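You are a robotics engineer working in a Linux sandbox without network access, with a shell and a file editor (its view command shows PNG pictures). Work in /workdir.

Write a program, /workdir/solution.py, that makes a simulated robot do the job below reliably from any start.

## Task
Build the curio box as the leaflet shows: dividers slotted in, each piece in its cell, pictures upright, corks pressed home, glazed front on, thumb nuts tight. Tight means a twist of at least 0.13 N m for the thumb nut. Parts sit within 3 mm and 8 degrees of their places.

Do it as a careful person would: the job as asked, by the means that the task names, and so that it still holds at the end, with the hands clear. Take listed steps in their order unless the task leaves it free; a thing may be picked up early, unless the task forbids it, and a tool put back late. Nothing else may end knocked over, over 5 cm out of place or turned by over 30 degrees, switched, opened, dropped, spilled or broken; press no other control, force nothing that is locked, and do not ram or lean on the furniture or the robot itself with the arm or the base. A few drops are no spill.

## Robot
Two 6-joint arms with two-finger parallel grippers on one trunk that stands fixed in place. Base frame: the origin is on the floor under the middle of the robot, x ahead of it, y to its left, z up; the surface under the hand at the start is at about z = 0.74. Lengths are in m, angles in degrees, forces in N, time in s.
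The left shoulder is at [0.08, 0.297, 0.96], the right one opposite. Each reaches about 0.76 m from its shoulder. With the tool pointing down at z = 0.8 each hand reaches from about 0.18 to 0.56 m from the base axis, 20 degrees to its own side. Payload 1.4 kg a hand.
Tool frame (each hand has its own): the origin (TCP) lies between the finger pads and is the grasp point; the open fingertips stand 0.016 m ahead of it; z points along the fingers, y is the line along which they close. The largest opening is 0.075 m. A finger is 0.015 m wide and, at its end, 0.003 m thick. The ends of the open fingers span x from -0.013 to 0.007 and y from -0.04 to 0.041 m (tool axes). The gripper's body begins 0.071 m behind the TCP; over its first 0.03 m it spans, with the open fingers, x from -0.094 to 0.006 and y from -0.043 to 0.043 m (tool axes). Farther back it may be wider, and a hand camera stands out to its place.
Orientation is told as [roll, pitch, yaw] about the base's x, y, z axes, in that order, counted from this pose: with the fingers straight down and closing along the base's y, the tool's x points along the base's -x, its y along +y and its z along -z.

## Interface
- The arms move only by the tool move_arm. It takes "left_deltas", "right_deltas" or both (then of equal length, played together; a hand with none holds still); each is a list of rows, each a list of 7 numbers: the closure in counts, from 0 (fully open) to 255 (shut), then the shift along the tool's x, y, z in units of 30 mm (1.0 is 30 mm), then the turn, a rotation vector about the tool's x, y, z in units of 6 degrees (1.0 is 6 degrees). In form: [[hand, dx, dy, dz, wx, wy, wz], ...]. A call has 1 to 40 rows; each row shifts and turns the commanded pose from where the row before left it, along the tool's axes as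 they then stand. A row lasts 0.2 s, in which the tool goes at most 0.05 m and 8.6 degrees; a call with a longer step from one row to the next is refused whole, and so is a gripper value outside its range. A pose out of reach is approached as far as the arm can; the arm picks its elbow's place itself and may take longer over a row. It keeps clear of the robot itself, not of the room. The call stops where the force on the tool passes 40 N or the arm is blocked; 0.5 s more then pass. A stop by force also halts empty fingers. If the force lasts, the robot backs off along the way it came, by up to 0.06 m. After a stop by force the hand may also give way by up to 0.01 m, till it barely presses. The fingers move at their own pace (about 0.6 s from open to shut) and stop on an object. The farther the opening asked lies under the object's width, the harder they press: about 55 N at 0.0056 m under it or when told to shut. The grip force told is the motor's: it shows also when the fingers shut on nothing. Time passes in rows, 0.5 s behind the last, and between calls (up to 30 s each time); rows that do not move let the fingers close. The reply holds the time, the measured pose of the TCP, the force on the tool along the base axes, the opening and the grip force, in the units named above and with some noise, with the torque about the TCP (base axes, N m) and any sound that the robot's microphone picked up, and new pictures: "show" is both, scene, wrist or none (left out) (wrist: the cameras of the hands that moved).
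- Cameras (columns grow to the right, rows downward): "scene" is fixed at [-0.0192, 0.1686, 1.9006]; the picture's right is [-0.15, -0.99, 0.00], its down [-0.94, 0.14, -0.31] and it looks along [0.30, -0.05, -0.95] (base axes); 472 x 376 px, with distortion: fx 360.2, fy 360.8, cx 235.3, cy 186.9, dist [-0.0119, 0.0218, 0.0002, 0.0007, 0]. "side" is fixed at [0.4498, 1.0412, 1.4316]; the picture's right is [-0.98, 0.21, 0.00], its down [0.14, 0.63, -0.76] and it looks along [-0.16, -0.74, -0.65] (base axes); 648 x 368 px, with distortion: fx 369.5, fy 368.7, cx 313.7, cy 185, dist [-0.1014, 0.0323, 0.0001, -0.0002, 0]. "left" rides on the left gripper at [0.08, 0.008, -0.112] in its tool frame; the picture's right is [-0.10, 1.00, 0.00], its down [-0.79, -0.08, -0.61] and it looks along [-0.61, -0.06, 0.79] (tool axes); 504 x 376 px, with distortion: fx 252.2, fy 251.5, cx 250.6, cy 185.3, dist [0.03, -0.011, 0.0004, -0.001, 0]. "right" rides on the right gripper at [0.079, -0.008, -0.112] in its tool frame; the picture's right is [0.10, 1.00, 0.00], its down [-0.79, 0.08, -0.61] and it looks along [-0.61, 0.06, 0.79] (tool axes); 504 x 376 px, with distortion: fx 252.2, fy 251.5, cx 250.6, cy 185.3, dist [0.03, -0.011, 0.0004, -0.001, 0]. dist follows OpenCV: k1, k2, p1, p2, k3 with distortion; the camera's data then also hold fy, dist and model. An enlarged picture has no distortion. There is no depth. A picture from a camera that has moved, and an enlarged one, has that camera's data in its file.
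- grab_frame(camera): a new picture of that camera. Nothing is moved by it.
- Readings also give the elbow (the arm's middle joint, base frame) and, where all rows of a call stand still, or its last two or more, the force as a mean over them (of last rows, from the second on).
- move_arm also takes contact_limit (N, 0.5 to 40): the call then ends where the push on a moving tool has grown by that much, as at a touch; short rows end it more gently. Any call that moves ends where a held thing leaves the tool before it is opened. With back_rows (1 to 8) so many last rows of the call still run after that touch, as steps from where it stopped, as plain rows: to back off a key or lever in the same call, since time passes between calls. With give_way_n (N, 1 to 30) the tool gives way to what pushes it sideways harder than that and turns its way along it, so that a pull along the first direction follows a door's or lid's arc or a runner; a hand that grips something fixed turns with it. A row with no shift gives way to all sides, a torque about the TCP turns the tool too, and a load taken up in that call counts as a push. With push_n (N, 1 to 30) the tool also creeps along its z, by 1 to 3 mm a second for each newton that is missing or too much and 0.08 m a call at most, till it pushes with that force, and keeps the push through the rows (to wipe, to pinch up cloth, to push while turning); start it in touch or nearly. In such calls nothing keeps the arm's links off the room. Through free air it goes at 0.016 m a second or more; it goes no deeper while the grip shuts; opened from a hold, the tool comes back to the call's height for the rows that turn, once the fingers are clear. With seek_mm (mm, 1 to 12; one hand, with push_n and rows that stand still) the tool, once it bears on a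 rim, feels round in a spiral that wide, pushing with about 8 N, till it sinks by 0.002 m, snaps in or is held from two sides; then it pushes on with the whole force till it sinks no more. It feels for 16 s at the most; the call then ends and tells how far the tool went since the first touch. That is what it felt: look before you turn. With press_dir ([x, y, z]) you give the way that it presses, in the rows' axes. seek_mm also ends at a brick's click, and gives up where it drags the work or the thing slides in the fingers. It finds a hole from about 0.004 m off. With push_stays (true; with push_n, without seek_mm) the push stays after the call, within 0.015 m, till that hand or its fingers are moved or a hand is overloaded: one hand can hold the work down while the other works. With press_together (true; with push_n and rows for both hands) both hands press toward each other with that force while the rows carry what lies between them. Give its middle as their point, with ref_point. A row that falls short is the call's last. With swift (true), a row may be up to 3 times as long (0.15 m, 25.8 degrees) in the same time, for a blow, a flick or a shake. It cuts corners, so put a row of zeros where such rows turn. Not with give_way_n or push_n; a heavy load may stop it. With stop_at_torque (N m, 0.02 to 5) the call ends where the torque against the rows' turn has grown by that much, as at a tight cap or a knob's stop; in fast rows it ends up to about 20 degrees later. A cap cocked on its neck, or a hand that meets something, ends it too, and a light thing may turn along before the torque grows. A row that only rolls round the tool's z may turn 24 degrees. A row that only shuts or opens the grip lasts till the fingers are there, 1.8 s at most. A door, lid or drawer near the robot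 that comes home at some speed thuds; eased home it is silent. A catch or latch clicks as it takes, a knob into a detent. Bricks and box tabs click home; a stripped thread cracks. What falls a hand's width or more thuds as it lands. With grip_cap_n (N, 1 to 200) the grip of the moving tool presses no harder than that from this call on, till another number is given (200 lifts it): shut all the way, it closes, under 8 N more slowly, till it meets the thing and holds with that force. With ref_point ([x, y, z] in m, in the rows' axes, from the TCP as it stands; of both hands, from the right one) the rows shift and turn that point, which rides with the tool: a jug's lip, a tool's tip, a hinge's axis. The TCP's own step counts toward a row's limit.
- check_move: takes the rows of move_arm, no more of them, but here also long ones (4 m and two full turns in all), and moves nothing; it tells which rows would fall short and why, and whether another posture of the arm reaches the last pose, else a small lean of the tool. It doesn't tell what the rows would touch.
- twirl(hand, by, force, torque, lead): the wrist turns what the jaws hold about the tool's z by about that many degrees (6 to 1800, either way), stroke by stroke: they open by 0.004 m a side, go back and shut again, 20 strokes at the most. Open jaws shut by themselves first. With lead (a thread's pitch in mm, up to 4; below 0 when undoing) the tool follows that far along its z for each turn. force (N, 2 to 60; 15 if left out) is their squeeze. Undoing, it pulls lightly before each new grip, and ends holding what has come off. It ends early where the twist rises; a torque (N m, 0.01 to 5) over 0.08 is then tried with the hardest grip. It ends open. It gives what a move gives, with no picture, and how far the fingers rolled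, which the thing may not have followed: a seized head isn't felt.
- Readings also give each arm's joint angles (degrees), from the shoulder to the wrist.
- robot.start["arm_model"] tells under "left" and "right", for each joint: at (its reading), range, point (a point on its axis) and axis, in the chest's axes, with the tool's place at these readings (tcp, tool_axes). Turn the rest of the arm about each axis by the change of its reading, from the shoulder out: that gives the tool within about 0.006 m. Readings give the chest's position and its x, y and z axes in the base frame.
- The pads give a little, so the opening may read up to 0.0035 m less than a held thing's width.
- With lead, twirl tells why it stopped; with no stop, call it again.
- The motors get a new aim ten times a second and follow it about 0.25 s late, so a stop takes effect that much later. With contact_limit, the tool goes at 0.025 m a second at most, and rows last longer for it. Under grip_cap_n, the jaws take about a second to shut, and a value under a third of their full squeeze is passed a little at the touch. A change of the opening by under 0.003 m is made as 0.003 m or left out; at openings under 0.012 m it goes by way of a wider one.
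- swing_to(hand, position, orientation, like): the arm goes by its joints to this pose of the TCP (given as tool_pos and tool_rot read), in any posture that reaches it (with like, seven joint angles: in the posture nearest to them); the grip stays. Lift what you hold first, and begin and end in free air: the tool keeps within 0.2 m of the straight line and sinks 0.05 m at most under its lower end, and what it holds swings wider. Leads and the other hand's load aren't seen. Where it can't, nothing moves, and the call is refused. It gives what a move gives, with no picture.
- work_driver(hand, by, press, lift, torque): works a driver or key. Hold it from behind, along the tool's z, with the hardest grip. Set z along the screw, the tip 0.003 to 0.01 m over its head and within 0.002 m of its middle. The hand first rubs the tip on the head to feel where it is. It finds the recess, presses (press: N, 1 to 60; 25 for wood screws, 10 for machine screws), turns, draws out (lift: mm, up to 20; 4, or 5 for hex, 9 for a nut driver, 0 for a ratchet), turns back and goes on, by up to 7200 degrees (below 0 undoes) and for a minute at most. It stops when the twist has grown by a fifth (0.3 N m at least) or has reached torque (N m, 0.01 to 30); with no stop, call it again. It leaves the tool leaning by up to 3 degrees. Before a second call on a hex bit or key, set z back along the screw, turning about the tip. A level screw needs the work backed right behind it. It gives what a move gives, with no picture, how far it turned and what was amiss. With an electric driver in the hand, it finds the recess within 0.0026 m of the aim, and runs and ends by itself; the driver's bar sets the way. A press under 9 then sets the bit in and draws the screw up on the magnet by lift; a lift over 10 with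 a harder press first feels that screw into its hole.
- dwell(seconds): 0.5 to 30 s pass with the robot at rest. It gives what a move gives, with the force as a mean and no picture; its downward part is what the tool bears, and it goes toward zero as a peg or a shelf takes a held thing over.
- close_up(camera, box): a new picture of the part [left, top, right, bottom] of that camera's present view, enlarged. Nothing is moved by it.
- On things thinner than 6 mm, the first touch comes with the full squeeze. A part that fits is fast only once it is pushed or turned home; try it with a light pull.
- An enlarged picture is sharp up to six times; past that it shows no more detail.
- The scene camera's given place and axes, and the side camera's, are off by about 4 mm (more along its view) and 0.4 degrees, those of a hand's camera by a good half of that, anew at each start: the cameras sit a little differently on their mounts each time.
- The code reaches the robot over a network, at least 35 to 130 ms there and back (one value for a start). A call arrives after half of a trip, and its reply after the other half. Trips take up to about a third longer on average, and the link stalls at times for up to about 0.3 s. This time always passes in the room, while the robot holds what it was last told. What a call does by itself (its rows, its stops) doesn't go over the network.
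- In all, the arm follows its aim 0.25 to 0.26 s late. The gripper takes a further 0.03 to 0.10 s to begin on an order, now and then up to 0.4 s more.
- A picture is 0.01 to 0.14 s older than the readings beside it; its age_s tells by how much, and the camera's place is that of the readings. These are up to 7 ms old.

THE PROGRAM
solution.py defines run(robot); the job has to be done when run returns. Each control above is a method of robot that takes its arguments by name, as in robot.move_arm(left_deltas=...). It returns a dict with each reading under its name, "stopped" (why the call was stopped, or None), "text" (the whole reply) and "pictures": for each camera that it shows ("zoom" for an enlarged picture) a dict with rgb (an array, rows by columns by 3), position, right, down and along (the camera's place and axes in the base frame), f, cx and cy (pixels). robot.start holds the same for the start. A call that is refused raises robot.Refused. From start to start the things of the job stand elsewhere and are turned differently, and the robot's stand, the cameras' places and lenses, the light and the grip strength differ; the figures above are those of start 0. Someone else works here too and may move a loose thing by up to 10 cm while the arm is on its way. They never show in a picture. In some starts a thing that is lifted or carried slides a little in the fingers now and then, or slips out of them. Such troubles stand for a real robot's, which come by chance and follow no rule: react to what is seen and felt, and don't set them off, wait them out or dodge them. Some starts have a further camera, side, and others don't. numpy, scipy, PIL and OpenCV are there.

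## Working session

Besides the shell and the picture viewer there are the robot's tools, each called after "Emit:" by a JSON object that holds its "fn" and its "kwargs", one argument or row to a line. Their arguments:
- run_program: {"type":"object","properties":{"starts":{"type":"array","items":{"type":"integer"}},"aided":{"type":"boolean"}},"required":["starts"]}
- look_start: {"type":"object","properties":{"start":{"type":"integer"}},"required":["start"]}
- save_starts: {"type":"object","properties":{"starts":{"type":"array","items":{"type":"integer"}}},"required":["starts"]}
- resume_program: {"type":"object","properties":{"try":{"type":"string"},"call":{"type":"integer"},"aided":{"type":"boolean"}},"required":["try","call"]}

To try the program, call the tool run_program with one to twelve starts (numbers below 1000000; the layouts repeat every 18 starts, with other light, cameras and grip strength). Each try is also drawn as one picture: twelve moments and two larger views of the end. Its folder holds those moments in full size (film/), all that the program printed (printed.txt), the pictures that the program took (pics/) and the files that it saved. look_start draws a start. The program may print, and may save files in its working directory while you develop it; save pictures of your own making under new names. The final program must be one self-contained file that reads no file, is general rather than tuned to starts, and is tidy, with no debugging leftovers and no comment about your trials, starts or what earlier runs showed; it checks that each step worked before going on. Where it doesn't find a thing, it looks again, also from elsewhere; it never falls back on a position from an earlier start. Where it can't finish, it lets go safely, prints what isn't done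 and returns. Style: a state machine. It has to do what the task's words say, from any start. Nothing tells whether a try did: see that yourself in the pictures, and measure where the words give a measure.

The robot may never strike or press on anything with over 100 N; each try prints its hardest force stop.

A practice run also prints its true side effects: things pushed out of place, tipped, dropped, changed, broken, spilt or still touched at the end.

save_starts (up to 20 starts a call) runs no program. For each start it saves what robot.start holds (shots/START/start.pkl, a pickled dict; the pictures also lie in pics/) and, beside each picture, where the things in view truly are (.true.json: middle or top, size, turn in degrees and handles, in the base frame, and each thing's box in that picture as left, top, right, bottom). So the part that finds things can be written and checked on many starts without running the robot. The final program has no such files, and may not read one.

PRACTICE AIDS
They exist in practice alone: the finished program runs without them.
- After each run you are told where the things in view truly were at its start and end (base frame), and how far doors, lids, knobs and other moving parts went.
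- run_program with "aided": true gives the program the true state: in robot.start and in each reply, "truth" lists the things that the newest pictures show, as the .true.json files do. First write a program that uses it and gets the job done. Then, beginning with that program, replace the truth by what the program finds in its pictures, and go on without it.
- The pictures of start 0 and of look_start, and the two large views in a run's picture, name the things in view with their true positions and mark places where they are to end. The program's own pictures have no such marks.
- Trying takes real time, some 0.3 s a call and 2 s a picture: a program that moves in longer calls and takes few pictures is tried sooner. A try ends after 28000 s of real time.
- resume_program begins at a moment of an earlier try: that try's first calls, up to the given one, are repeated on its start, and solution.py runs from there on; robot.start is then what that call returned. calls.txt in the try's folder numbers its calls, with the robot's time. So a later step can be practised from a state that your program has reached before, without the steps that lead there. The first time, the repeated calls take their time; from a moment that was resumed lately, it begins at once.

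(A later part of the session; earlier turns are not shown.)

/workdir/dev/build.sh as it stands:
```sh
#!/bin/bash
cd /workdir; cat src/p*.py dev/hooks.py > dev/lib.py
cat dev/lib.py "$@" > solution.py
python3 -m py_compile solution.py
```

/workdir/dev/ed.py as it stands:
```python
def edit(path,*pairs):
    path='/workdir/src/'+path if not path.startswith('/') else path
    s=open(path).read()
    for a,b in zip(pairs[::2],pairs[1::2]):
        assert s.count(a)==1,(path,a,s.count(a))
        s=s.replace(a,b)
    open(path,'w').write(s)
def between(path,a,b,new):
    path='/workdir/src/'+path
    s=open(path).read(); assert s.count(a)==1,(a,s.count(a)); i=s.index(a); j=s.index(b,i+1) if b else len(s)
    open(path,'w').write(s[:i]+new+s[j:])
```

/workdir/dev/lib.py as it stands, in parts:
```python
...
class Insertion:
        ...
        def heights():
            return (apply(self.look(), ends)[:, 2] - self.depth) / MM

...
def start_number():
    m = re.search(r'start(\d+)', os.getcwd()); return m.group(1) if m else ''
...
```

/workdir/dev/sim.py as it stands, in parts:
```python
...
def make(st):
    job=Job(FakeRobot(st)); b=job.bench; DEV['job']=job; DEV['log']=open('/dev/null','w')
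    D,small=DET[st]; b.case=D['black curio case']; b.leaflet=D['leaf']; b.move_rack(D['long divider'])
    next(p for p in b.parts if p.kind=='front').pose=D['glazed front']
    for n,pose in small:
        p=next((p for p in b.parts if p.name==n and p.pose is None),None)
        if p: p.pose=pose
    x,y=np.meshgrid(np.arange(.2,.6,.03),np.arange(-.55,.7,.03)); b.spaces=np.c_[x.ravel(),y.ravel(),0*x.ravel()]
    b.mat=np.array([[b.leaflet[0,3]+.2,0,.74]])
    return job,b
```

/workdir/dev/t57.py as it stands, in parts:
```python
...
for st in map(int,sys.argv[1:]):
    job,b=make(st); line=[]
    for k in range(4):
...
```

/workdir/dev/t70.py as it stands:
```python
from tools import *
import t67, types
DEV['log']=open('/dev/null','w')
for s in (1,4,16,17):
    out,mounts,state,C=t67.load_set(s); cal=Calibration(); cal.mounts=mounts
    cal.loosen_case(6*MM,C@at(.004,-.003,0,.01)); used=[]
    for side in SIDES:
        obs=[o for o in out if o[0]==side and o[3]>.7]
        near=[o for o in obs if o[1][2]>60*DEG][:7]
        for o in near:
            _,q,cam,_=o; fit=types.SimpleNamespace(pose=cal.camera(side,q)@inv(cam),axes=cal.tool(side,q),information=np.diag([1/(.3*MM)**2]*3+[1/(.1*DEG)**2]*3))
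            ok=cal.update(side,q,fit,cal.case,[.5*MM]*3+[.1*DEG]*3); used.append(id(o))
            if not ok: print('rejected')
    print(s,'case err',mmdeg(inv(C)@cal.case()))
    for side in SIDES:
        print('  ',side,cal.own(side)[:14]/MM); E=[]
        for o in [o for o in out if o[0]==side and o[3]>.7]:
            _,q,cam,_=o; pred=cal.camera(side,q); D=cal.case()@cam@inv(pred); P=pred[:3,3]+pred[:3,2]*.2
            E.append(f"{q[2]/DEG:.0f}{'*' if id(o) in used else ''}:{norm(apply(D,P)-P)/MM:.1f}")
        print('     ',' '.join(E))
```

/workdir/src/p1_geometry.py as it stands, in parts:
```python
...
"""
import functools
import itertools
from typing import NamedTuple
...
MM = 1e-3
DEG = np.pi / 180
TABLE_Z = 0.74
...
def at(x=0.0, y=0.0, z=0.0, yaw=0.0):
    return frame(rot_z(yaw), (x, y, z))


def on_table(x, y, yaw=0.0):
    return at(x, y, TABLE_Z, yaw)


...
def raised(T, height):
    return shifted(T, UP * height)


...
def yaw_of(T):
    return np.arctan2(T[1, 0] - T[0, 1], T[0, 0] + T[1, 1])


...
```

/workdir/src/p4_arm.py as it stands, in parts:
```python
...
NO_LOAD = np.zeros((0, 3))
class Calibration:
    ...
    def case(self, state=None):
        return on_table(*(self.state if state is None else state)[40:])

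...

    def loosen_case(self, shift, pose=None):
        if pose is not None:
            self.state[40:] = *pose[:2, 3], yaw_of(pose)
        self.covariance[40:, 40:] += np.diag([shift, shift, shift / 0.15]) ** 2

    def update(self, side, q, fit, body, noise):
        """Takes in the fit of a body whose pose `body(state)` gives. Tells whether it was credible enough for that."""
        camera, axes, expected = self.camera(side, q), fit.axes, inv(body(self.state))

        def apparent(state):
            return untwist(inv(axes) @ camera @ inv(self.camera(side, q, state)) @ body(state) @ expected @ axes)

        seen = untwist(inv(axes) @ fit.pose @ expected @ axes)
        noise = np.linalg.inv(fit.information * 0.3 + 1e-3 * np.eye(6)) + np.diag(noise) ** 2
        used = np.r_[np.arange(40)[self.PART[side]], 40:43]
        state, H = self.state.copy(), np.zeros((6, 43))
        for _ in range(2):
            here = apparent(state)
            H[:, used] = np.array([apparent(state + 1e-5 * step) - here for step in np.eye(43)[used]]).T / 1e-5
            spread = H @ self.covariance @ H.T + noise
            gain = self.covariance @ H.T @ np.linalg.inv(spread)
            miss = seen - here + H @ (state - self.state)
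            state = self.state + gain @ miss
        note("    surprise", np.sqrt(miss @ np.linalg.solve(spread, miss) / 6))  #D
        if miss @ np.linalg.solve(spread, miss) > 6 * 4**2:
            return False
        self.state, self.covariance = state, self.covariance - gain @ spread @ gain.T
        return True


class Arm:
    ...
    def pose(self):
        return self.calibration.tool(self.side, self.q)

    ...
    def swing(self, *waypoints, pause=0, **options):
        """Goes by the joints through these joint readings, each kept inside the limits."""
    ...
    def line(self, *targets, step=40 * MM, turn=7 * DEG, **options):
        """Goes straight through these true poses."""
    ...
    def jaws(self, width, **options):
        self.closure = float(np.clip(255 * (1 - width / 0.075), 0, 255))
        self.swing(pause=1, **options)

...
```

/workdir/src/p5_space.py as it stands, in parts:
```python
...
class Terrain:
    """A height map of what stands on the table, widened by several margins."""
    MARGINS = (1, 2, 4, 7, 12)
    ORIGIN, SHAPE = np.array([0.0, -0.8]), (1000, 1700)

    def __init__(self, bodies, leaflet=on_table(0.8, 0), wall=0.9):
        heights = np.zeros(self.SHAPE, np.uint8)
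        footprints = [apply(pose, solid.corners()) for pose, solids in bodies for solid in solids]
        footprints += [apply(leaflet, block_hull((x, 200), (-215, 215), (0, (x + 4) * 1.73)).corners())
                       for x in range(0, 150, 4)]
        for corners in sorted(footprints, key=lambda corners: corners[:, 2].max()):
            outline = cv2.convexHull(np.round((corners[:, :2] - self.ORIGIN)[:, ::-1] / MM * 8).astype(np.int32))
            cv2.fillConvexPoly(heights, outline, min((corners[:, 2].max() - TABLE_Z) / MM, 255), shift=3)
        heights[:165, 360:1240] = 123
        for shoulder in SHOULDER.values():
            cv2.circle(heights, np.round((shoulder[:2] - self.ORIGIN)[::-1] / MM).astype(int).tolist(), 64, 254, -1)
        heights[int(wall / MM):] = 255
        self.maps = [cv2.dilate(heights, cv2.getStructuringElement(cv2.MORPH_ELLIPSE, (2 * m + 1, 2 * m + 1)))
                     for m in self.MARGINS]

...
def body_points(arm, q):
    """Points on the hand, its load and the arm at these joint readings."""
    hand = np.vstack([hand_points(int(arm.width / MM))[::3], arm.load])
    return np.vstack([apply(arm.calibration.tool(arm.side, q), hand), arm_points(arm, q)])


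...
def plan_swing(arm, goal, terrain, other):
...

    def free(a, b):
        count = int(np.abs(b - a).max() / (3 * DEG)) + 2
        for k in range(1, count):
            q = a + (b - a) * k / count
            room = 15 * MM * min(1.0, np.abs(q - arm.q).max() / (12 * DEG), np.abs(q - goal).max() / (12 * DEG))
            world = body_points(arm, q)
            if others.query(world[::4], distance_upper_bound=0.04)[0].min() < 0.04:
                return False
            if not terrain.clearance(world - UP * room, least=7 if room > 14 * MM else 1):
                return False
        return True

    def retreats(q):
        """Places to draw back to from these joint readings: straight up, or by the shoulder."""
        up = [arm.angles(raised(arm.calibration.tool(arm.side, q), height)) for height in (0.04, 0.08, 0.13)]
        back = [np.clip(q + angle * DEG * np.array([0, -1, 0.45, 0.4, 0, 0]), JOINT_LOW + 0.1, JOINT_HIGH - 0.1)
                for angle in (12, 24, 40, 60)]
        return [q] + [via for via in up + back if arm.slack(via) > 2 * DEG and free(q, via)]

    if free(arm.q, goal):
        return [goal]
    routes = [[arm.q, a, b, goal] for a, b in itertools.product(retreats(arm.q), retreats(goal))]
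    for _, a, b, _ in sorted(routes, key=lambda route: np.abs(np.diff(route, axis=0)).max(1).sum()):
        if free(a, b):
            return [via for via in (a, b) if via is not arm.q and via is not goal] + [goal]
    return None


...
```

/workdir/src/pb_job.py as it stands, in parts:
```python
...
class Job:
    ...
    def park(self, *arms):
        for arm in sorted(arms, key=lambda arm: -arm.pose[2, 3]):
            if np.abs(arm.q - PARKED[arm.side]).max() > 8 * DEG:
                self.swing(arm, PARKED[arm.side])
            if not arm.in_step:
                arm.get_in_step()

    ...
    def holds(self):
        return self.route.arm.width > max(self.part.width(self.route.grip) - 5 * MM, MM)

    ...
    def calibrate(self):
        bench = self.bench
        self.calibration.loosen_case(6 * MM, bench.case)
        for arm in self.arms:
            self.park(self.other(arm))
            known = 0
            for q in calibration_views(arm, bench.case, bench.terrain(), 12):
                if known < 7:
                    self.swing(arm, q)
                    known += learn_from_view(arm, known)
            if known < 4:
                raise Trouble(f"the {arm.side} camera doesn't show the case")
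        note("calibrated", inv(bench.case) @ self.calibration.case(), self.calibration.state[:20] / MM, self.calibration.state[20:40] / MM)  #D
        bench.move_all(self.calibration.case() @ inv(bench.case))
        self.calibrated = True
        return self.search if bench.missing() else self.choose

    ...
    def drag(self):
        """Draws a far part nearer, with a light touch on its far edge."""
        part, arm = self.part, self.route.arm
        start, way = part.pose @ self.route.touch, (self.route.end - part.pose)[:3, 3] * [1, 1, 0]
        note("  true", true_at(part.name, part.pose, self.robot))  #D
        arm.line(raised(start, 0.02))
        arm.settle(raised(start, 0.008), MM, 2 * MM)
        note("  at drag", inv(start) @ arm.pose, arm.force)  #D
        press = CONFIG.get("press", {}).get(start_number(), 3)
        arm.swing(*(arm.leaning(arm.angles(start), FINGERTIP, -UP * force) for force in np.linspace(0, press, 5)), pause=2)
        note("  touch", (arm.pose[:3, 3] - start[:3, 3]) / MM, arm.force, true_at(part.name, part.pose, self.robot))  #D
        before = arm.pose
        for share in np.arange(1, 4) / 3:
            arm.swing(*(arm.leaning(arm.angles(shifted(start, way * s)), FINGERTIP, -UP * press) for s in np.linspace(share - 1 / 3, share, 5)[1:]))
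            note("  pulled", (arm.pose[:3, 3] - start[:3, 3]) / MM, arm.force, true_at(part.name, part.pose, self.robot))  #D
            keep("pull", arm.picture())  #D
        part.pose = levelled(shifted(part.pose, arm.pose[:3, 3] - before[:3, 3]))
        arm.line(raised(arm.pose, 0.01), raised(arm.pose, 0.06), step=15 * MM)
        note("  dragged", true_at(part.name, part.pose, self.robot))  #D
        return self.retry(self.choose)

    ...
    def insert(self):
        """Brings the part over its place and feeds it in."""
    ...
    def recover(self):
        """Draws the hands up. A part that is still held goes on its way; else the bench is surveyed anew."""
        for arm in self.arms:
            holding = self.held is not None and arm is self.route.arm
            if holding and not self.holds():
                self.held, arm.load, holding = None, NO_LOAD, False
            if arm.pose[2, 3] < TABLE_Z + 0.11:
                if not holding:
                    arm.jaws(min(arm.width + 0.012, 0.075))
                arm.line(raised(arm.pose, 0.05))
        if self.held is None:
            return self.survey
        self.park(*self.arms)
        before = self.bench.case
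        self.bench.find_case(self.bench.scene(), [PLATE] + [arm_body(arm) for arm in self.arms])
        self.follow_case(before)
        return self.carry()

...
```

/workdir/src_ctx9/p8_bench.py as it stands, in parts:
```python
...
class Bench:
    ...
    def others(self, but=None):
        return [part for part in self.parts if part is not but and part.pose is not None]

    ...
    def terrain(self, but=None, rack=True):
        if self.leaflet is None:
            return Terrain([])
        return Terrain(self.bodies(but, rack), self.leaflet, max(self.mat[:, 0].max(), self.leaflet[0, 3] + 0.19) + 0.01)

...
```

```bash
cd /workdir; cat > /tmp/e2.py <<'EOF'
import sys; sys.path.insert(0,'dev')
from ed import *
edit('p5_space.py','''    """A height map of what stands on the table, widened by several margins."""''',
'''    """A height map of what stands on the table, widened by several margins. Well beyond the mat, all counts as taken."""''',
'leaflet=on_table(0.8, 0), wall=0.9):','leaflet=on_table(0.8, 0), mat=np.array([[0.9, -0.8], [0.9, 0.9]])):',
'''        heights[int(wall / MM):] = 255
''','''        right, left = (mat[:, 1].min() - 0.12 - self.ORIGIN[1]) / MM, (mat[:, 1].max() + 0.12 - self.ORIGIN[1]) / MM
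        heights[240:, :max(int(right), 0)] = heights[240:, int(left):] = 210
        heights[int(max(mat[:, 0].max(), leaflet[0, 3] + 0.19) / MM) + 10:] = 255
''',
'''    def free(a, b):
''','''    def apart(points):
        return others.query(points[::4], distance_upper_bound=0.1)[0].min()

    def free(a, b):
''',
'if others.query(world[::4], distance_upper_bound=0.04)[0].min() < 0.04:','if apart(world) < berth:',
'''    if free(arm.q, goal):''','''    berth = min(0.07, *(0.85 * apart(body_points(arm, q)) for q in (arm.q, goal)))
    if free(arm.q, goal):''')
edit('p8_bench.py','self.leaflet, max(self.mat[:, 0].max(), self.leaflet[0, 3] + 0.19) + 0.01)','self.leaflet, self.mat)')
between('p4_arm.py','    def loosen_case','    def update','''    def expect_case(self, pose):
        """Starts anew from the scene camera's word on where the case is."""
        self.state[40:] = *pose[:2, 3], yaw_of(pose)
        self.covariance = block_diag(self.covariance[:40, :40], np.diag([6 * MM, 6 * MM, 0.5 * DEG]) ** 2)

''')
edit('pb_job.py','self.calibration.loosen_case(6 * MM, bench.case)','self.calibration.expect_case(bench.case)',
'''                    self.swing(arm, q)
                    known +=''','''                    self.swing(arm, q)
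                    arm.swing(pause=6 if known < 2 else 0)
                    known +=''',
'''        press = CONFIG.get("press", {}).get(start_number(), 3)
''','''        press = 3
''')
between('pb_job.py','''        for arm in self.arms:
            holding =''','''        if self.held is None:
            return self.survey''','''        if self.held is not None and not self.holds():
            self.held, self.route.arm.load = None, NO_LOAD
        for arm in sorted(self.arms, key=lambda arm: -arm.pose[2, 3]):
            with contextlib.suppress(Trouble):
                if arm.pose[2, 3] < TABLE_Z + 0.11:
                    if arm.closure == 255 and arm.width > MM and not len(arm.load):
                        arm.jaws(arm.width + 0.012)
                    arm.line(raised(arm.pose, 0.05))
                self.park(arm)
''')
edit('p1_geometry.py','import functools\n','import contextlib\nimport functools\n')
edit('/workdir/dev/sim.py',"b.mat=np.array([[b.leaflet[0,3]+.2,0,.74]])","b.mat=np.array([[b.leaflet[0,3]+.2,b.case[1,3]+y,.74] for y in (-.58,.57)])")
edit('/workdir/dev/t70.py','cal.loosen_case(6*MM,C@at(.004,-.003,0,.01))','cal.expect_case(C@at(.004,-.003,0,.005))')
edit('/workdir/dev/t57.py',"job,b=make(st); line=[]","job,b=make(st); line=[]; cx=float(os.environ.get('CX',0))*MM; job.calibration.state[[9,29]]+=cx; job.calibration.state[[3,23]]=cx/.24")
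EOF
python3 /tmp/e2.py; bash dev/build.sh; cd dev; python3 t70.py | grep case; (time python3 t57.py 0 1 2 3 4 5 6 7 8 9 10 11 12 13 14 15 16 17) > /tmp/a.txt 2>&1 & (cd /workdir/dev; CX=-20 python3 t57.py 0 1 2 3 4 5 6 7 8 9 10 11 12 13 14 15 16 17 > /tmp/b.txt 2>&1); wait; cat /tmp/a.txt /tmp/b.txt
```

```text
1 case err [ 1.1 -0.7  0.   0.   0.   0.4]
4 case err [ 0.1 -0.3  0.   0.   0.   0.3]
16 case err [ 0.1  0.1  0.   0.   0.  -0.4]
17 case err [-0.9 -0.8  0.   0.   0.  -0.2]
0 r ins c5 l40 s7 b0 | l ins c4 l10 s-34 b0 | l ins c5 l30 s27 b0 | r ins c7 l40 s-25 b0
1 SHIFT [-21.   0. -24.] bank -14 lean 20 c9 5s | r ins c9 l48 s40 b4 | r ins c5 l30 s38 b0 | r ins c5 l30 s38 b0 | r ins c7 l48 s41 b0
2 r ins c4 l30 s6 b0 | r ins c10 l48 s41 b0 | r ins c5 l30 s38 b0 | r ins c5 l20 s36 b0
3 SHIFT [-0.  0. 20.] bank 0 lean 20 c3 3s | r ins c8 l40 s-39 b4 | r ins c5 l30 s-38 b0 | r ins c5 l20 s-36 b0 | r ins c6 l48 s-41 b0
4 SHIFT [-35.   0. -32.] bank -21 lean 20 c12 4s | r ins c7 l48 s40 b0 | r sta c12 l30 s38 b0 | r ins c14 l40 s54 b4 | SHIFT [-35.   0. -24.] bank 0 lean 40 c3 2s | r ins c6 l40 s40 b0
5 SHIFT [  0.   0. -24.] bank 0 lean 20 c2 3s | r ins c7 l48 s40 b0 | r ins c6 l48 s41 b0 | r ins c5 l30 s38 b0 | r ins c5 l40 s40 b0
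6 r ins c5 l40 s7 b0 | l ins c4 l10 s-34 b0 | l ins c4 l30 s27 b0 | r ins c5 l30 s-27 b0
7 SHIFT [  0.  -0. -16.] bank 0 lean 48 c4 3s | r ins c9 l48 s40 b4 | r sta c16 l48 s41 b0 | r sta c16 l48 s41 b0 | r ins c10 l48 s41 b0
8 r ins c7 l30 s6 b4 | r ins c7 l40 s40 b0 | r ins c5 l30 s38 b0 | r ins c4 l20 s-36 b0
9 SHIFT [ -0.  -0. -36.] bank -7 lean 20 c6 4s | r ins c9 l48 s40 b4 | r ins c5 l30 s38 b0 | r ins c8 l40 s40 b4 | SHIFT [-14.   0. -24.] bank -7 lean 20 c6 2s | r ins c8 l30 s-27 b4
10 r ins c4 l30 s6 b0 | r ins c7 l40 s23 b0 | r ins c5 l20 s36 b0 | r ins c4 l20 s29 b0
11 r ins c4 l30 s6 b0 | r ins c9 l48 s24 b0 | r ins c5 l20 s36 b0 | r ins c4 l20 s29 b0
12 SHIFT [  0.  -0. -24.] bank -7 lean 20 c5 2s | r ins c7 l48 s40 b0 | r sta c12 l30 s38 b0 | r ins c6 l40 s40 b0 | r ins c6 l48 s41 b0
13 r ins c3 l20 s4 b0 | r ins c4 l10 s-31 b0 | r ins c4 l20 s29 b0 | r ins c6 l20 s36 b0
14 r ins c7 l20 s4 b4 | r ins c4 l20 s-29 b0 | r ins c4 l20 s36 b0 | r ins c5 l20 s-36 b0
15 r ins c7 l20 s-4 b4 | r ins c6 l30 s-38 b0 | r ins c5 l20 s-36 b0 | r ins c4 l20 s-29 b0
16 SHIFT [-0.  0. 20.] bank 0 lean 20 c3 3s | r ins c9 l48 s-40 b4 | r ins c4 l30 s-38 b0 | r ins c5 l30 s-38 b0 | r ins c6 l40 s-40 b0
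17 SHIFT [  0.  -0. -20.] bank -7 lean 20 c5 2s | r ins c8 l48 s40 b4 | r sta c12 l30 s38 b0 | r ins c6 l40 s40 b0 | r ins c6 l48 s41 b0

real	1m36.273s
user	1m35.439s
sys	0m0.500s
0 r ins c5 l40 s39 b0 | l ins c5 l20 s-36 b0 | l ins c6 l40 s25 b0 | r ins c8 l48 s-24 b0
1 SHIFT [ -0.  -0. -36.] bank -21 lean 20 c13 13s | r ins c11 l48 s73 b4 | r ins c5 l40 s40 b0 | NOSHIFT 26s | r ins c5 l40 s40 b0 | NOSHIFT 2s | FAIL
2 r ins c8 l40 s7 b4 | r sta c12 l20 s36 b0 | r ins c6 l40 s40 b0 | r ins c5 l20 s36 b0
3 SHIFT [-14.  15. -32.] bank -14 lean 20 c9 5s | r ins c8 l48 s40 b4 | r ins c5 l40 s40 b0 | r ins c8 l40 s40 b4 | SHIFT [-14.  -0. -24.] bank -7 lean 20 c6 2s | r ins c9 l40 s-25 b4
4 SHIFT [ -7.   0. -40.] bank -28 lean 20 c16 3s | r ins c14 l48 s101 b4 | r sta c13 l48 s41 b0 | NOSHIFT 12s | r ins c6 l48 s41 b0 | NOSHIFT 1s | FAIL
5 SHIFT [-14.  15. -24.] bank -7 lean 20 c6 3s | r ins c9 l48 s40 b4 | r ins c7 l48 s41 b0 | r ins c6 l40 s40 b0 | r ins c6 l48 s41 b0
6 r ins c5 l40 s7 b0 | l ins c6 l30 s27 b0 | l ins c5 l40 s25 b0 | r ins c6 l40 s-25 b0
7 SHIFT [  7. -15. -24.] bank -14 lean 30 c9 3s | r ins c12 l48 s73 b4 | NOSHIFT 3s | FAIL
8 SHIFT [ -7.   0. -12.] bank 0 lean 20 c2 3s | r ins c8 l40 s7 b4 | r ins c7 l48 s41 b0 | r ins c6 l40 s40 b0 | r ins c5 l20 s36 b0
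9 SHIFT [-28. -15. -40.] bank -14 lean 10 c9 6s | r ins c9 l48 s40 b4 | r ins c6 l40 s40 b0 | r ins c9 l40 s40 b4 | NOSHIFT 3s | r ins c5 l30 s38 b0
10 r ins c6 l30 s6 b4 | r ins c8 l40 s23 b0 | r ins c5 l20 s36 b0 | r ins c5 l20 s29 b0
11 r ins c7 l30 s6 b4 | r ins c10 l48 s24 b0 | r ins c6 l30 s38 b0 | r ins c5 l10 s-34 b0
12 SHIFT [-21.  -0. -24.] bank -14 lean 20 c9 3s | r ins c9 l48 s40 b4 | r sta c12 l30 s38 b0 | r ins c7 l48 s41 b0 | r ins c7 l48 s41 b0
13 r ins c4 l20 s4 b0 | r ins c4 l20 s-29 b0 | r ins c5 l10 s-34 b0 | r ins c7 l40 s-25 b0
14 SHIFT [ 0.  0. 20.] bank 0 lean 20 c2 6s | r ins c7 l40 s-7 b4 | r ins c4 l20 s-36 b0 | r ins c5 l20 s-36 b0 | r ins c6 l40 s-40 b0
15 SHIFT [ 0. -0. 16.] bank 0 lean 20 c2 4s | r ins c7 l40 s-7 b4 | r ins c6 l40 s-40 b0 | r ins c5 l20 s-36 b0 | r ins c6 l40 s-40 b0
16 SHIFT [-14. -15.  24.] bank 7 lean 20 c6 5s | r ins c9 l48 s-40 b4 | r ins c5 l40 s-40 b0 | r ins c5 l30 s-38 b0 | r ins c6 l48 s-41 b0
17 SHIFT [-28.  -0. -24.] bank -14 lean 20 c9 3s | r ins c8 l48 s40 b4 | r sta c12 l30 s38 b0 | r ins c6 l40 s40 b0 | r ins c6 l48 s41 b0
```

```bash
cd /workdir; echo '{"until": 330}' > dev/config.json; bash dev/build.sh
```

```text
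(no output)
```

Emit:
{"fn": "run_program", "kwargs": {
  "starts": [17,4],
  "aided": true
}}

```text
start 17: the program ran to its end; ended at 355 s after 375 calls; force stops 0; side effects: curio cross is still touched; picture: runs/042_start17/film.png
truly, at the start (base frame, m): black curio case middle [0.48, 0.125, 0.769], turned -89.0 degrees; long divider middle [0.651, -0.195, 0.762], turned -90.0 degrees; short divider middle [0.617, -0.115, 0.762], turned -90.0 degrees; short divider middle [0.617, -0.275, 0.762], turned -90.0 degrees; short divider middle [0.583, -0.195, 0.762], turned -90.0 degrees; red pigment jar middle [0.371, -0.031, 0.751], turned 69.0 degrees; blue pigment jar middle [0.366, -0.106, 0.751], turned -175.0 degrees; green pigment jar middle [0.365, 0.03, 0.751], turned 134.0 degrees; red cotton reel middle [0.4, -0.214, 0.755], turned -140.0 degrees; black cotton reel middle [0.48, -0.343, 0.755], turned 164.0 degrees; fish picture block middle [0.716, -0.329, 0.753], turned -158.0 degrees; bee picture block middle [0.454, -0.275, 0.753], turned -103.0 degrees; watch picture block middle [0.755, -0.119, 0.753], turned 147.0 degrees; glazed front middle [0.417, 0.466, 0.753], turned -86.0 degrees; cork stopper middle [0.351, 0.091, 0.748], turned 147.0 degrees; cork stopper middle [0.338, -0.239, 0.748], turned -5.0 degrees
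truly, at the end (base frame, m): black curio case middle [0.479, 0.125, 0.769], turned -90.0 degrees; long divider middle [0.479, 0.126, 0.764], turned -90.0 degrees; short divider middle [0.487, 0.064, 0.8], turned 179.0 degrees; short divider middle [0.48, 0.126, 0.764], turned -180.0 degrees; short divider middle [0.48, 0.189, 0.764], turned -180.0 degrees; red pigment jar middle [0.371, -0.031, 0.751], turned 69.0 degrees; blue pigment jar middle [0.366, -0.106, 0.751], turned -175.0 degrees; green pigment jar middle [0.365, 0.03, 0.751], turned 134.0 degrees; red cotton reel middle [0.4, -0.214, 0.755], turned -140.0 degrees; black cotton reel middle [0.48, -0.343, 0.755], turned 164.0 degrees; fish picture block middle [0.716, -0.329, 0.753], turned -158.0 degrees; bee picture block middle [0.454, -0.275, 0.753], turned -103.0 degrees; watch picture block middle [0.755, -0.119, 0.753], turned 147.0 degrees; glazed front middle [0.417, 0.466, 0.753], turned -86.0 degrees; cork stopper middle [0.351, 0.091, 0.748], turned 147.0 degrees; cork stopper middle [0.338, -0.239, 0.748], turned -5.0 degrees
short divider: it doesn't go in

start 4: the program ran to its end; ended at 354 s after 356 calls; force stops 0; side effects: none; picture: runs/042_start4/film.png
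truly, at the start (base frame, m): black curio case middle [0.522, 0.135, 0.769], turned -89.0 degrees; long divider middle [0.713, -0.172, 0.762], turned -83.0 degrees; short divider middle [0.669, -0.097, 0.762], turned -83.0 degrees; short divider middle [0.689, -0.256, 0.762], turned -83.0 degrees; short divider middle [0.645, -0.181, 0.762], turned -83.0 degrees; red pigment jar middle [0.411, 0.155, 0.751], turned 84.0 degrees; blue pigment jar middle [0.357, -0.145, 0.751], turned 59.0 degrees; green pigment jar middle [0.551, -0.33, 0.751], turned -77.0 degrees; red cotton reel middle [0.403, -0.264, 0.755], turned -17.0 degrees; black cotton reel middle [0.538, -0.231, 0.755], turned -163.0 degrees; fish picture block middle [0.496, -0.063, 0.753], turned -65.0 degrees; bee picture block middle [0.786, -0.138, 0.753], turned 161.0 degrees; watch picture block middle [0.494, -0.153, 0.753], turned 55.0 degrees; glazed front middle [0.478, 0.522, 0.753], turned -91.0 degrees; cork stopper middle [0.559, -0.185, 0.748], turned -151.0 degrees; cork stopper middle [0.4, -0.059, 0.748], turned 110.0 degrees
truly, at the end (base frame, m): black curio case middle [0.522, 0.135, 0.769], turned -89.0 degrees; long divider middle [0.522, 0.135, 0.764], turned -89.0 degrees; short divider middle [0.522, 0.135, 0.764], turned -179.0 degrees; short divider middle [0.602, -0.253, 0.762], turned -114.0 degrees; short divider middle [0.521, 0.199, 0.764], turned -179.0 degrees; red pigment jar middle [0.411, 0.155, 0.751], turned 84.0 degrees; blue pigment jar middle [0.357, -0.145, 0.751], turned 59.0 degrees; green pigment jar middle [0.551, -0.33, 0.751], turned -77.0 degrees; red cotton reel middle [0.403, -0.264, 0.755], turned -17.0 degrees; black cotton reel middle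 [0.538, -0.231, 0.755], turned -163.0 degrees; fish picture block middle [0.496, -0.063, 0.753], turned -65.0 degrees; bee picture block middle [0.786, -0.138, 0.753], turned 161.0 degrees; watch picture block middle [0.494, -0.153, 0.753], turned 55.0 degrees; glazed front middle [0.478, 0.522, 0.753], turned -91.0 degrees; cork stopper middle [0.559, -0.185, 0.748], turned -151.0 degrees; cork stopper middle [0.4, -0.059, 0.748], turned 110.0 degrees
```

```bash
cd /workdir; grep -n "calibrated\|^==\|TROUBLE" runs/042_start17/log.txt | cut -c1-330; L=$(grep -n "^== insert" runs/042_start17/log.txt | tail -1 | cut -d: -f1); tail -n +$((L-14)) runs/042_start17/log.txt | grep -v TEXT | cut -c1-200 | head -70
```

```text
1:== survey long divider call 0 t 0 cpu 0 mem 106
4:== calibrate long divider call 16 t 7 cpu 4 mem 241
57:calibrated [-3.8 -11.2 0.0 | 0.0 0.0 0.3] [-7.8 -5.2 13.3 87.2 3.4 -74.1 0.3 0.5 5.7 22.5 7.5 -1.4 -5.7 -2.4 -1.8 -0.2 3.0 -2.9 4.8 3.9] [13.4 -8.4 1.8 25.5 48.4 -28.5 0.3 0.5 5.0 4.0 3.3 -0.2 -8.2 0.3 -0.1 -0.9 -1.7 -4.1 0.1 -0.4]
58:== choose long divider call 49 t 83 cpu 8 mem 241
61:== approach short divider call 50 t 83 cpu 11 mem 241
64:== shift short divider call 53 t 92 cpu 11 mem 241
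71:== choose short divider call 72 t 107 cpu 11 mem 241
74:== approach short divider call 73 t 107 cpu 13 mem 241
77:== shift short divider call 76 t 112 cpu 14 mem 241
84:== choose short divider call 89 t 120 cpu 14 mem 241
87:== approach short divider call 90 t 120 cpu 16 mem 241
90:== shift short divider call 93 t 125 cpu 16 mem 241
97:== choose short divider call 105 t 133 cpu 16 mem 241
99:== approach long divider call 106 t 133 cpu 17 mem 241
102:== grip long divider call 109 t 137 cpu 17 mem 241
106:== insert long divider call 122 t 149 cpu 17 mem 241
130:== check long divider call 169 t 180 cpu 21 mem 241
133:== choose long divider call 170 t 180 cpu 21 mem 241
137:== approach short divider call 171 t 180 cpu 22 mem 241
140:== grip short divider call 175 t 188 cpu 23 mem 241
144:== insert short divider call 181 t 195 cpu 23 mem 241
180:== check short divider call 252 t 243 cpu 30 mem 241
183:== choose short divider call 253 t 243 cpu 30 mem 241
186:== approach short divider call 254 t 243 cpu 31 mem 241
189:== grip short divider call 258 t 254 cpu 31 mem 241
193:== insert short divider call 268 t 263 cpu 31 mem 241
217:== check short divider call 315 t 298 cpu 36 mem 241
220:== choose short divider call 316 t 298 cpu 37 mem 241
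222:== approach short divider call 317 t 298 cpu 37 mem 241
225:== grip short divider call 321 t 308 cpu 37 mem 241
229:== insert short divider call 331 t 318 cpu 37 mem 241
253:TROUBLE short divider it doesn't go in
254:== recover short divider call 375 t 354 cpu 43 mem 241
  large 1.00 66 [0.1 0.0 0.1 | 0.1 0.0 -0.0]
  look [-0.3 -0.5 0.5 | 0.5 0.4 0.2] (0.78 414) [-0.5 -0.2 5.7]
== check short divider call 315 t 298 cpu 36 mem 241
  offset 0.96 67 [0.0 0.2 1.2 | -0.0 -0.1 0.1] (0.89 637)
  true ([-1.0 1.0 24.0] tilt 0 yaw -90.00 (0.75 0.78) case [1.6 1.2 0.0 | 0.0 0.0 -0.8])
== choose short divider call 316 t 298 cpu 37 mem 241
  route [640.8 -118.1] (6.59 insert right 48.00 40.67 0.00 [478.6 62.6])
== approach short divider call 317 t 298 cpu 37 mem 241
  rack (0.75) 142 [6.6 -2.1 0.8 | -0.0 0.0 0.9] home [6.6 -0.1 3.6 | 0.1 -0.2 -14.9]
  hover 0.97 70 [0.0 0.0 0.1 | -0.0 -0.0 -0.0]
== grip short divider call 321 t 308 cpu 37 mem 241
  at grip [0.4 0.2 0.6 | -0.0 0.2 0.1] [-2.8 0.3 -0.5]
  shut 2.00 57.80 [0.6 -0.1 0.5 | -0.0 0.2 0.1] [-2.8 -0.3 -0.3]
  rack (0.73) 75 [-2.3 1.7 -0.7 | 0.0 -0.0 -0.7] home [4.8 2.1 2.9 | 0.1 -0.2 -15.7]
== insert short divider call 331 t 318 cpu 37 mem 241
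  over [0.8 0.4 -1.1 | 0.6 0.1 0.2] (0.90 641)
helper 16 0.84
  large 0.60 106 [0.9 -0.2 2.6 | -0.2 0.1 0.0]
    kept k/0338_large
  look [0.2 2.0 73.0 | -0.3 -0.1 1.1] (0.80 588) [-1.3 -2.1 -0.8]
  large 0.68 106 [0.5 0.0 -0.1 | -0.1 -0.0 -0.0]
  look [-2.1 -0.1 47.0 | -0.6 3.3 1.0] (0.78 519) [-0.2 -0.2 0.9]
  large 0.72 167 [0.2 0.0 -0.2 | -0.2 -0.1 -0.0]
  look [-1.1 0.5 41.4 | -0.1 3.1 -0.0] (0.78 501) [-0.1 -0.5 -0.6]
  large 0.66 104 [0.1 -0.0 -0.1 | -0.1 -0.0 -0.0]
  look [-0.7 -0.3 43.5 | -0.1 3.2 0.0] (0.79 505) [-0.2 -0.8 0.5]
  large 0.73 160 [0.1 -0.0 -0.1 | -0.0 0.0 -0.0]
  look [-0.3 -0.5 35.2 | 0.1 3.1 0.0] (0.77 478) [-0.4 -0.1 0.8]
  large 0.74 160 [-0.5 0.1 0.4 | -0.1 0.0 -0.0]
  look [2.0 -2.7 35.9 | 0.4 0.6 -0.2] (0.78 478) [-1.2 -2.1 0.2]
  large 0.77 161 [0.0 0.0 -0.0 | 0.0 -0.1 -0.0]
  look [0.4 -2.1 35.9 | 0.1 0.6 -0.6] (0.77 477) [-2.2 -3.8 0.9]
  large 0.77 162 [0.3 -0.0 -0.2 | 0.0 -0.1 -0.1]
  look [-0.8 -1.8 35.9 | -0.0 0.7 -0.4] (0.77 477) [-2.8 -4.6 0.7]
  large 0.78 167 [0.1 0.0 -0.1 | 0.0 -0.1 -0.0]
  look [-1.1 -2.3 36.1 | -0.5 0.4 -0.4] (0.77 477) [-1.4 -3.4 0.7]
  large 0.75 166 [0.3 0.0 -0.2 | 0.0 -0.2 -0.0]
  look [-1.4 -3.5 35.8 | -0.9 0.7 -0.3] (0.78 473) [0.0 -0.7 0.0]
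TROUBLE short divider it doesn't go in
== recover short divider call 375 t 354 cpu 43 mem 241
```

```bash
cd /workdir; sed -n 1,75p src/p3*.py; sed -n 58,100p runs/042_start17/log.txt | cut -c1-220; tail -22 runs/042_start17/moves.txt | cut -c1-170; ls runs/042_start17/ runs/042_start17/pics | tail -22 | tr '\n' ' '
```

```text
# ---------------------------------------------------------------------------------------------
# Models, in millimetres, each with its origin under its middle

MAT, DARK, SHADE, PAPER = (165, 178, 156), (74, 73, 75), (30, 29, 30), (205, 190, 160)
BRASS, FINGER = (205, 160, 60), (58, 58, 60)
PIGMENT = {"blue": (80, 118, 188), "red": (190, 84, 72), "green": (96, 158, 84)}
THREAD = {"red": (160, 45, 50), "black": (55, 52, 58)}
PAINT = {"watch": (197, 189, 182), "bee": (225, 191, 105), "fish": (235, 168, 108)}
DRAWINGS = {
    "watch": "8858567577 5625246374 2222223243 2111112224 1124332115 2357774416 2456865505 "
             "4675458713 4688478713 4577667505 3466656217 5346330068 6643003798 5787778887",
    "bee": "4445689987 4555689986 5545578886 5544346665 5554015665 3334005433 3222003333 "
           "4443114676 4433015575 4433014565 4544444554 5555544444 5555544444 4555544444",
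    "fish": "4434237654 3443023665 3343003554 3345435444 3345423444 3454422344 4675322343 "
            "5775322333 6665322333 8764323333 9853223343 9844213343 7644114344 6433223434"}
CELLS = {"blue jar": (-96, 32), "bee block": (-32, 32), "red reel": (32, 32), "green jar": (96, 32),
         "watch block": (-96, -32), "red jar": (-32, -32), "fish block": (32, -32), "black reel": (96, -32)}
STUDS = [(-131, -67), (131, 67), (131, -67), (-131, 67)]
FLOOR, SEAT_TOP, PEG_TOP, RIM, STUD_TOP = 6.0, 11.0, 28.0, 42.0, 55.5


def dim(colour, share=0.58):
    return tuple(share * np.array(colour))


def slab(x, y, z0, z1, top, side, middle=(0, 0), step=6 * MM):
    return Box((middle[0] - x / 2, middle[1] - y / 2, z0), (middle[0] + x / 2, middle[1] + y / 2, z1), top, side, step)


def fence(outer, inner, z0, z1, top, side, middle=(0, 0)):
    bars = []
    for sign in (-1, 1):
        x, y = np.add(middle, sign * np.add(outer, inner) / 4)
        bars += [slab(outer[0], (outer[1] - inner[1]) / 2, z0, z1, top, side, (middle[0], y)),
                 slab((outer[0] - inner[0]) / 2, outer[1], z0, z1, top, side, (x, middle[1]))]
    return bars


def case_model():
    lining = FLOOR + 0.2
    solids = [slab(253, 125, 1, lining, PAPER, SHADE)] + fence((271, 143), (253, 125), 1, RIM, DARK, SHADE)
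    solids += [Round(x, y, 2.43, RIM, STUD_TOP, BRASS, dim(BRASS, 0.9), count=8) for x, y in STUDS]
    for name, (x, y) in CELLS.items():
        variety, kind = name.split()
        if kind == "jar":
            solids += [Round(x, y, 17.95, lining, SEAT_TOP, PIGMENT[variety], dim(PIGMENT[variety]), bore=14.6)]
        elif kind == "reel":
            solids += [Round(x, y, 17.6, lining, lining + 0.3, THREAD[variety], THREAD[variety]),
                       Round(x, y, 3.42, lining, PEG_TOP - 1, (215, 175, 130), (130, 95, 60), count=8)]
        else:
            solids += fence((38.15, 48.15), (31.25, 41.25), lining, SEAT_TOP, (190, 145, 105), (50, 35, 20), (x, y))
    return solids


@functools.lru_cache(maxsize=None)
def finger_models(width_mm, colour=UNKNOWN, margin=0.0):
    """Both fingers in the tool frame. A section gives z, the near and the far edge's x and the thickness."""
    sections = [(16.3, 5.5, -6, 0.5), (14.3, 7, -7.7, 2), (6, 7, -15.2, 3.6), (-4, 7, -22.4, 5.2), (-14, 7, -29, 7.4),
                (-26, 7, -36.2, 12.5), (-40, 7, -59, 18.3), (-56, 7, -80, 25), (-70, 7, -80, 25)]
    return [Hull([(x, sign * (width_mm / 2 + 0.5 + y), z + margin) for z, near, far, thick in pair
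                  for x in (near + margin, far - margin) for y in (-margin, thick + margin)], colour, 2 * MM)
            for sign in (-1, 1) for pair in zip(sections, sections[1:])]


def jar_model(colour):
    return [Round(0, 0, 12, 1.8, 15, colour, dim(np.add(colour, MAT), 0.33), count=40)]


def reel_model(thread):
    pale = (232, 193, 148)
    return [Round(0, 0, 12.94, 26.9, 30, pale, dim(pale, 0.7), count=40), Round(0, 0, 3.96, 30, 30.02, SHADE, SHADE),
            Round(0, 0, 12.24, 3.1, 26.9, SHADE, dim(thread, 0.65), count=40),
            Round(0, 0, 12.94, 0, 3.1, pale, dim(pale, 0.7), count=40)]
== choose long divider call 49 t 83 cpu 8 mem 241
  route [649.7 -194.3] None
  shift (3.23 [0.0 0.0 0.0 | 0.0 0.0 -16.0] 0.00)
== approach short divider call 50 t 83 cpu 11 mem 241
  rack (0.87) 347 [2.8 0.2 0.8 | -0.0 -0.0 -0.2] home [2.8 0.2 0.8 | -0.0 -0.0 -0.2]
  hover 0.96 74 [-0.0 -0.0 0.2 | -0.0 -0.0 -0.0]
== shift short divider call 53 t 92 cpu 11 mem 241
  at grip [-2.3 -2.4 -3.7 | 0.4 -0.1 -0.3] [-3.6 1.3 0.1]
  shut 2.00 57.50 [-3.4 -0.6 -5.1 | -0.1 -0.1 -0.1] [-2.8 0.4 0.3]
  rack truth (([651.0 -195.0 22.0] 0) ([617.0 -115.0 22.0] 0) ([617.0 -275.0 22.0] 0) ([584.0 -195.0 23.0] 1))
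  shifted [-2.2 -2.3 -3.1 | 0.7 -0.2 -0.1] [2.2 -1.9 4.0] 2.40 (([654.0 -201.0 22.0] 0) ([640.0 -117.0 22.0] 0) ([603.0 -272.0 22.0] 0) ([588.0 -185.0 22.0] 0))
  rack (0.86) 339 [0.7 1.3 0.5 | 0.0 -0.0 2.2] home [1.5 3.8 0.5 | 0.0 -0.0 -14.0]
  rack truth (([654.0 -202.0 22.0] 0) ([640.0 -117.0 22.0] 0) ([602.0 -272.0 22.0] 0) ([588.0 -185.0 22.0] 0))
== choose short divider call 72 t 107 cpu 11 mem 241
  route [652.5 -204.1] None
  shift (2.19 [-0.0 0.0 -0.0 | 0.0 0.0 -16.0] 0.00)
== approach short divider call 73 t 107 cpu 13 mem 241
  rack (0.87) 347 [0.7 0.0 0.1 | 0.0 -0.0 -0.1] home [2.2 3.7 0.7 | 0.0 -0.1 -14.1]
  hover 1.00 74 [-0.0 0.0 0.2 | -0.0 -0.0 -0.4]
== shift short divider call 76 t 112 cpu 14 mem 241
  at grip [0.5 -0.6 -0.0 | 0.1 -0.2 0.1] [-0.2 -0.6 0.3]
  shut 2.40 58.00 [1.4 -0.3 1.0 | 0.1 -0.2 0.1] [1.3 0.2 1.0]
  rack truth (([654.0 -202.0 22.0] 0) ([640.0 -117.0 22.0] 0) ([602.0 -272.0 22.0] 0) ([588.0 -185.0 22.0] 0))
  shifted [0.7 -1.2 1.5 | 0.2 0.0 -0.6] [2.8 -1.0 -0.8] 2.40 (([653.0 -202.0 22.0] 0) ([640.0 -117.0 22.0] 0) ([600.0 -271.0 22.0] 0) ([587.0 -184.0 23.0] 0))
  rack (0.85) 307 [0.2 0.1 1.5 | 0.0 -0.0 0.6] home [0.0 1.7 1.5 | 0.0 -0.0 -14.6]
  rack truth (([653.0 -202.0 22.0] 0) ([640.0 -117.0 22.0] 0) ([600.0 -271.0 22.0] 0) ([587.0 -184.0 22.0] 0))
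== choose short divider call 89 t 120 cpu 14 mem 241
  route [650.3 -202.9] None
  shift (2.13 [-0.0 -0.0 -0.0 | 0.0 0.0 -16.0] 0.00)
== approach short divider call 90 t 120 cpu 16 mem 241
  rack (0.87) 340 [0.8 0.4 -0.6 | -0.0 -0.0 0.0] home [0.9 1.8 0.9 | -0.0 -0.0 -14.5]
  hover 0.99 67 [-0.0 0.0 0.1 | -0.0 -0.0 -0.0]
== shift short divider call 93 t 125 cpu 16 mem 241
  at grip [0.1 0.5 1.4 | -0.1 -0.2 0.1] [2.5 -0.1 0.0]
  shut 2.40 57.50 [1.2 0.1 2.7 | 0.0 -0.2 -0.1] [0.2 -0.2 0.6]
  rack truth (([653.0 -202.0 22.0] 0) ([640.0 -117.0 22.0] 0) ([599.0 -271.0 22.0] 0) ([587.0 -184.0 22.0] 0))
  shifted [1.1 -1.5 2.6 | -0.0 -0.4 -1.0] [8.4 0.0 0.0] 2.40 (([653.0 -202.0 22.0] 0) ([640.0 -117.0 22.0] 0) ([599.0 -271.0 22.0] 0) ([587.0 -184.0 23.0] 0))
  rack (0.86) 308 [1.2 0.2 1.2 | -0.0 -0.0 0.4] home [0.5 1.9 1.2 | -0.0 -0.0 -14.7]
  rack truth (([653.0 -202.0 22.0] 0) ([640.0 -117.0 22.0] 0) ([599.0 -271.0 22.0] 0) ([587.0 -184.0 22.0] 0))
== choose short divider call 105 t 133 cpu 16 mem 241
  route [650.5 -203.5] (13.24 insert right 48.00 72.67 -4.00 [477.7 126.6])
== approach long divider call 106 t 133 cpu 17 mem 241
  rack (0.81) 392 [-0.7 2.0 1.2 | 0.0 -0.1 -0.4] home [0.3 4.0 2.5 | 0.0 -0.1 -15.1]
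322 r 2 c197  p [628.0 -164.4 85.7] lag [-0.5 -0.7 -5.5] q [3.8 68.1 0.0 41.5 48.5 42.2 -60.8] F [2.6 -0.2 0.9] w 15.6 0.1
323 r 1 c197  p [624.5 -166.4 75.7] lag [1.9 -0.1 -0.7] q [3.7 68.3 0.0 43.3 47.5 42.2 -61.0] F [2.6 -0.1 0.1] w 15.6 0.0
324 r 1 c197  p [625.7 -165.8 74.9] lag [2.3 -0.4 3.0] q [3.7 67.8 0.0 44.6 45.9 42.2 -60.6] F [6.2 -0.1 -0.9] w 15.6 0.0
325 r 1 c197  p [627.6 -166.0 81.1] lag [1.0 -0.5 0.3] q [3.7 67.8 0.0 43.3 46.9 42.2 -60.7] F [-3.4 0.4 -0.1] w 15.6 0.2
326 r 4 c197  p [628.3 -166.1 59.5] lag [-0.7 -0.3 -7.1] q [3.7 68.8 0.0 46.4 42.2 42.2 -60.7] F [0.2 -0.1 0.8] w 15.6 0.1
327 r 1 c197  p [625.5 -166.5 49.8] lag [0.6 0.3 -3.2] q [3.6 69.8 0.0 46.4 42.2 42.2 -60.7] F [-9.8 1.0 0.3] w 15.6 0.0
328 r 1 c197  p [626.4 -165.7 51.5] lag [0.5 -0.1 -3.0] q [3.8 69.7 0.0 46.0 42.5 42.6 -60.7] F [-2.8 0.3 -0.5] w 15.6 0.2
329 r 1 c255 200 p [626.6 -166.0 51.4] lag [0.3 0.2 -2.9] q [3.8 69.8 0.0 46.0 42.5 42.6 -60.7] F [-2.8 -0.3 -0.3] w 2.0 57.8
330 r 7 c255  p [624.3 -167.3 103.4] lag [2.3 0.9 5.9] q [3.6 66.6 0.0 40.3 52.0 42.2 -60.9] F [9.1 0.8 -0.5] w 2.0 58.4
332 r 19 c255  p [435.5 63.4 120.5] lag [2.9 2.8 0.6] q [51.0 36.9 0.0 91.6 14.8 121.9 41.2] F [-1.3 -2.1 -0.8] w 2.0 57.8
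334 l 1 c0  p [110.2 584.1 260.3] lag [-0.1 0.0 -0.6] q [-80.1 5.2 0.0 93.7 72.3 89.8 -0.4] F [0.8 -0.1 0.4] w 75.2 0.1
335 l 25 c0  p [491.3 210.6 114.8] lag [0.3 -2.1 -2.3] q [-0.3 35.5 0.0 92.1 46.1 42.9 -93.7] F [-0.3 -0.1 -0.4] w 75.2 0.1
339 r 1 c255  p [435.9 67.1 99.7] lag [0.1 -0.5 -3.1] q [52.0 39.0 0.0 95.4 6.5 124.6 40.9] F [2.1 2.2 0.7] w 2.0 58.1
340 r 7 c255  p [435.9 66.0 92.2] lag [0.1 0.6 -4.6] q [52.0 39.6 0.0 96.4 4.7 124.6 40.6] F [-0.2 -0.2 0.9] w 2.0 58.4
344 r 7 c255  p [435.2 66.9 86.3] lag [-0.0 0.7 -3.0] q [52.3 40.9 0.0 95.1 6.0 125.7 42.0] F [-0.1 -0.5 -0.6] w 2.0 58.0
348 r 7 c255  p [434.6 67.5 88.5] lag [0.7 0.5 -4.3] q [52.5 40.8 0.0 94.7 6.8 125.8 42.0] F [-0.2 -0.8 0.5] w 2.0 57.9
352 r 3 c255  p [434.6 67.6 80.2] lag [0.8 0.4 -3.1] q [52.5 41.9 0.0 94.9 5.7 125.8 42.1] F [-0.4 -0.1 0.8] w 2.0 58.0
356 r 5 c255  p [434.9 68.2 82.3] lag [-0.8 -0.4 -7.7] q [52.0 42.5 0.0 91.5 11.0 124.3 43.5] F [-1.2 -2.1 0.2] w 2.0 57.9
360 r 9 c255  p [434.8 69.6 82.4] lag [-1.3 -1.9 -7.9] q [52.1 42.6 0.0 91.4 11.0 124.3 43.8] F [-2.2 -3.8 0.9] w 2.0 57.9
364 r 9 c255  p [436.5 69.0 82.2] lag [-3.0 -1.3 -7.7] q [51.8 42.5 0.0 91.5 10.6 123.8 43.5] F [-2.8 -4.6 0.7] w 2.0 58.4
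368 r 12 c255  p [436.9 69.1 83.0] lag [-3.0 -1.4 -8.4] q [51.6 42.4 0.0 91.5 10.7 123.2 43.6] F [-1.4 -3.4 0.7] w 2.0 58.0
372 r 12 c255  p [437.4 70.0 82.7] lag [-3.4 -2.3 -8.1] q [51.4 42.3 0.0 91.7 10.1 122.9 43.6] F [0.0 -0.7 0.0] w 2.0 57.7
395_left.json 395_left.png 396_zoom.json 396_zoom.png 398_right.json 398_right.png 399_left.json 399_left.png 400_zoom.json 400_zoom.png 403_right.json 403_right.png 404_left.json 404_left.png 405_zoom.json 405_zoom.png 407_right.json 407_right.png 408_left.json 408_left.png 409_zoom.json 409_zoom.png 
```

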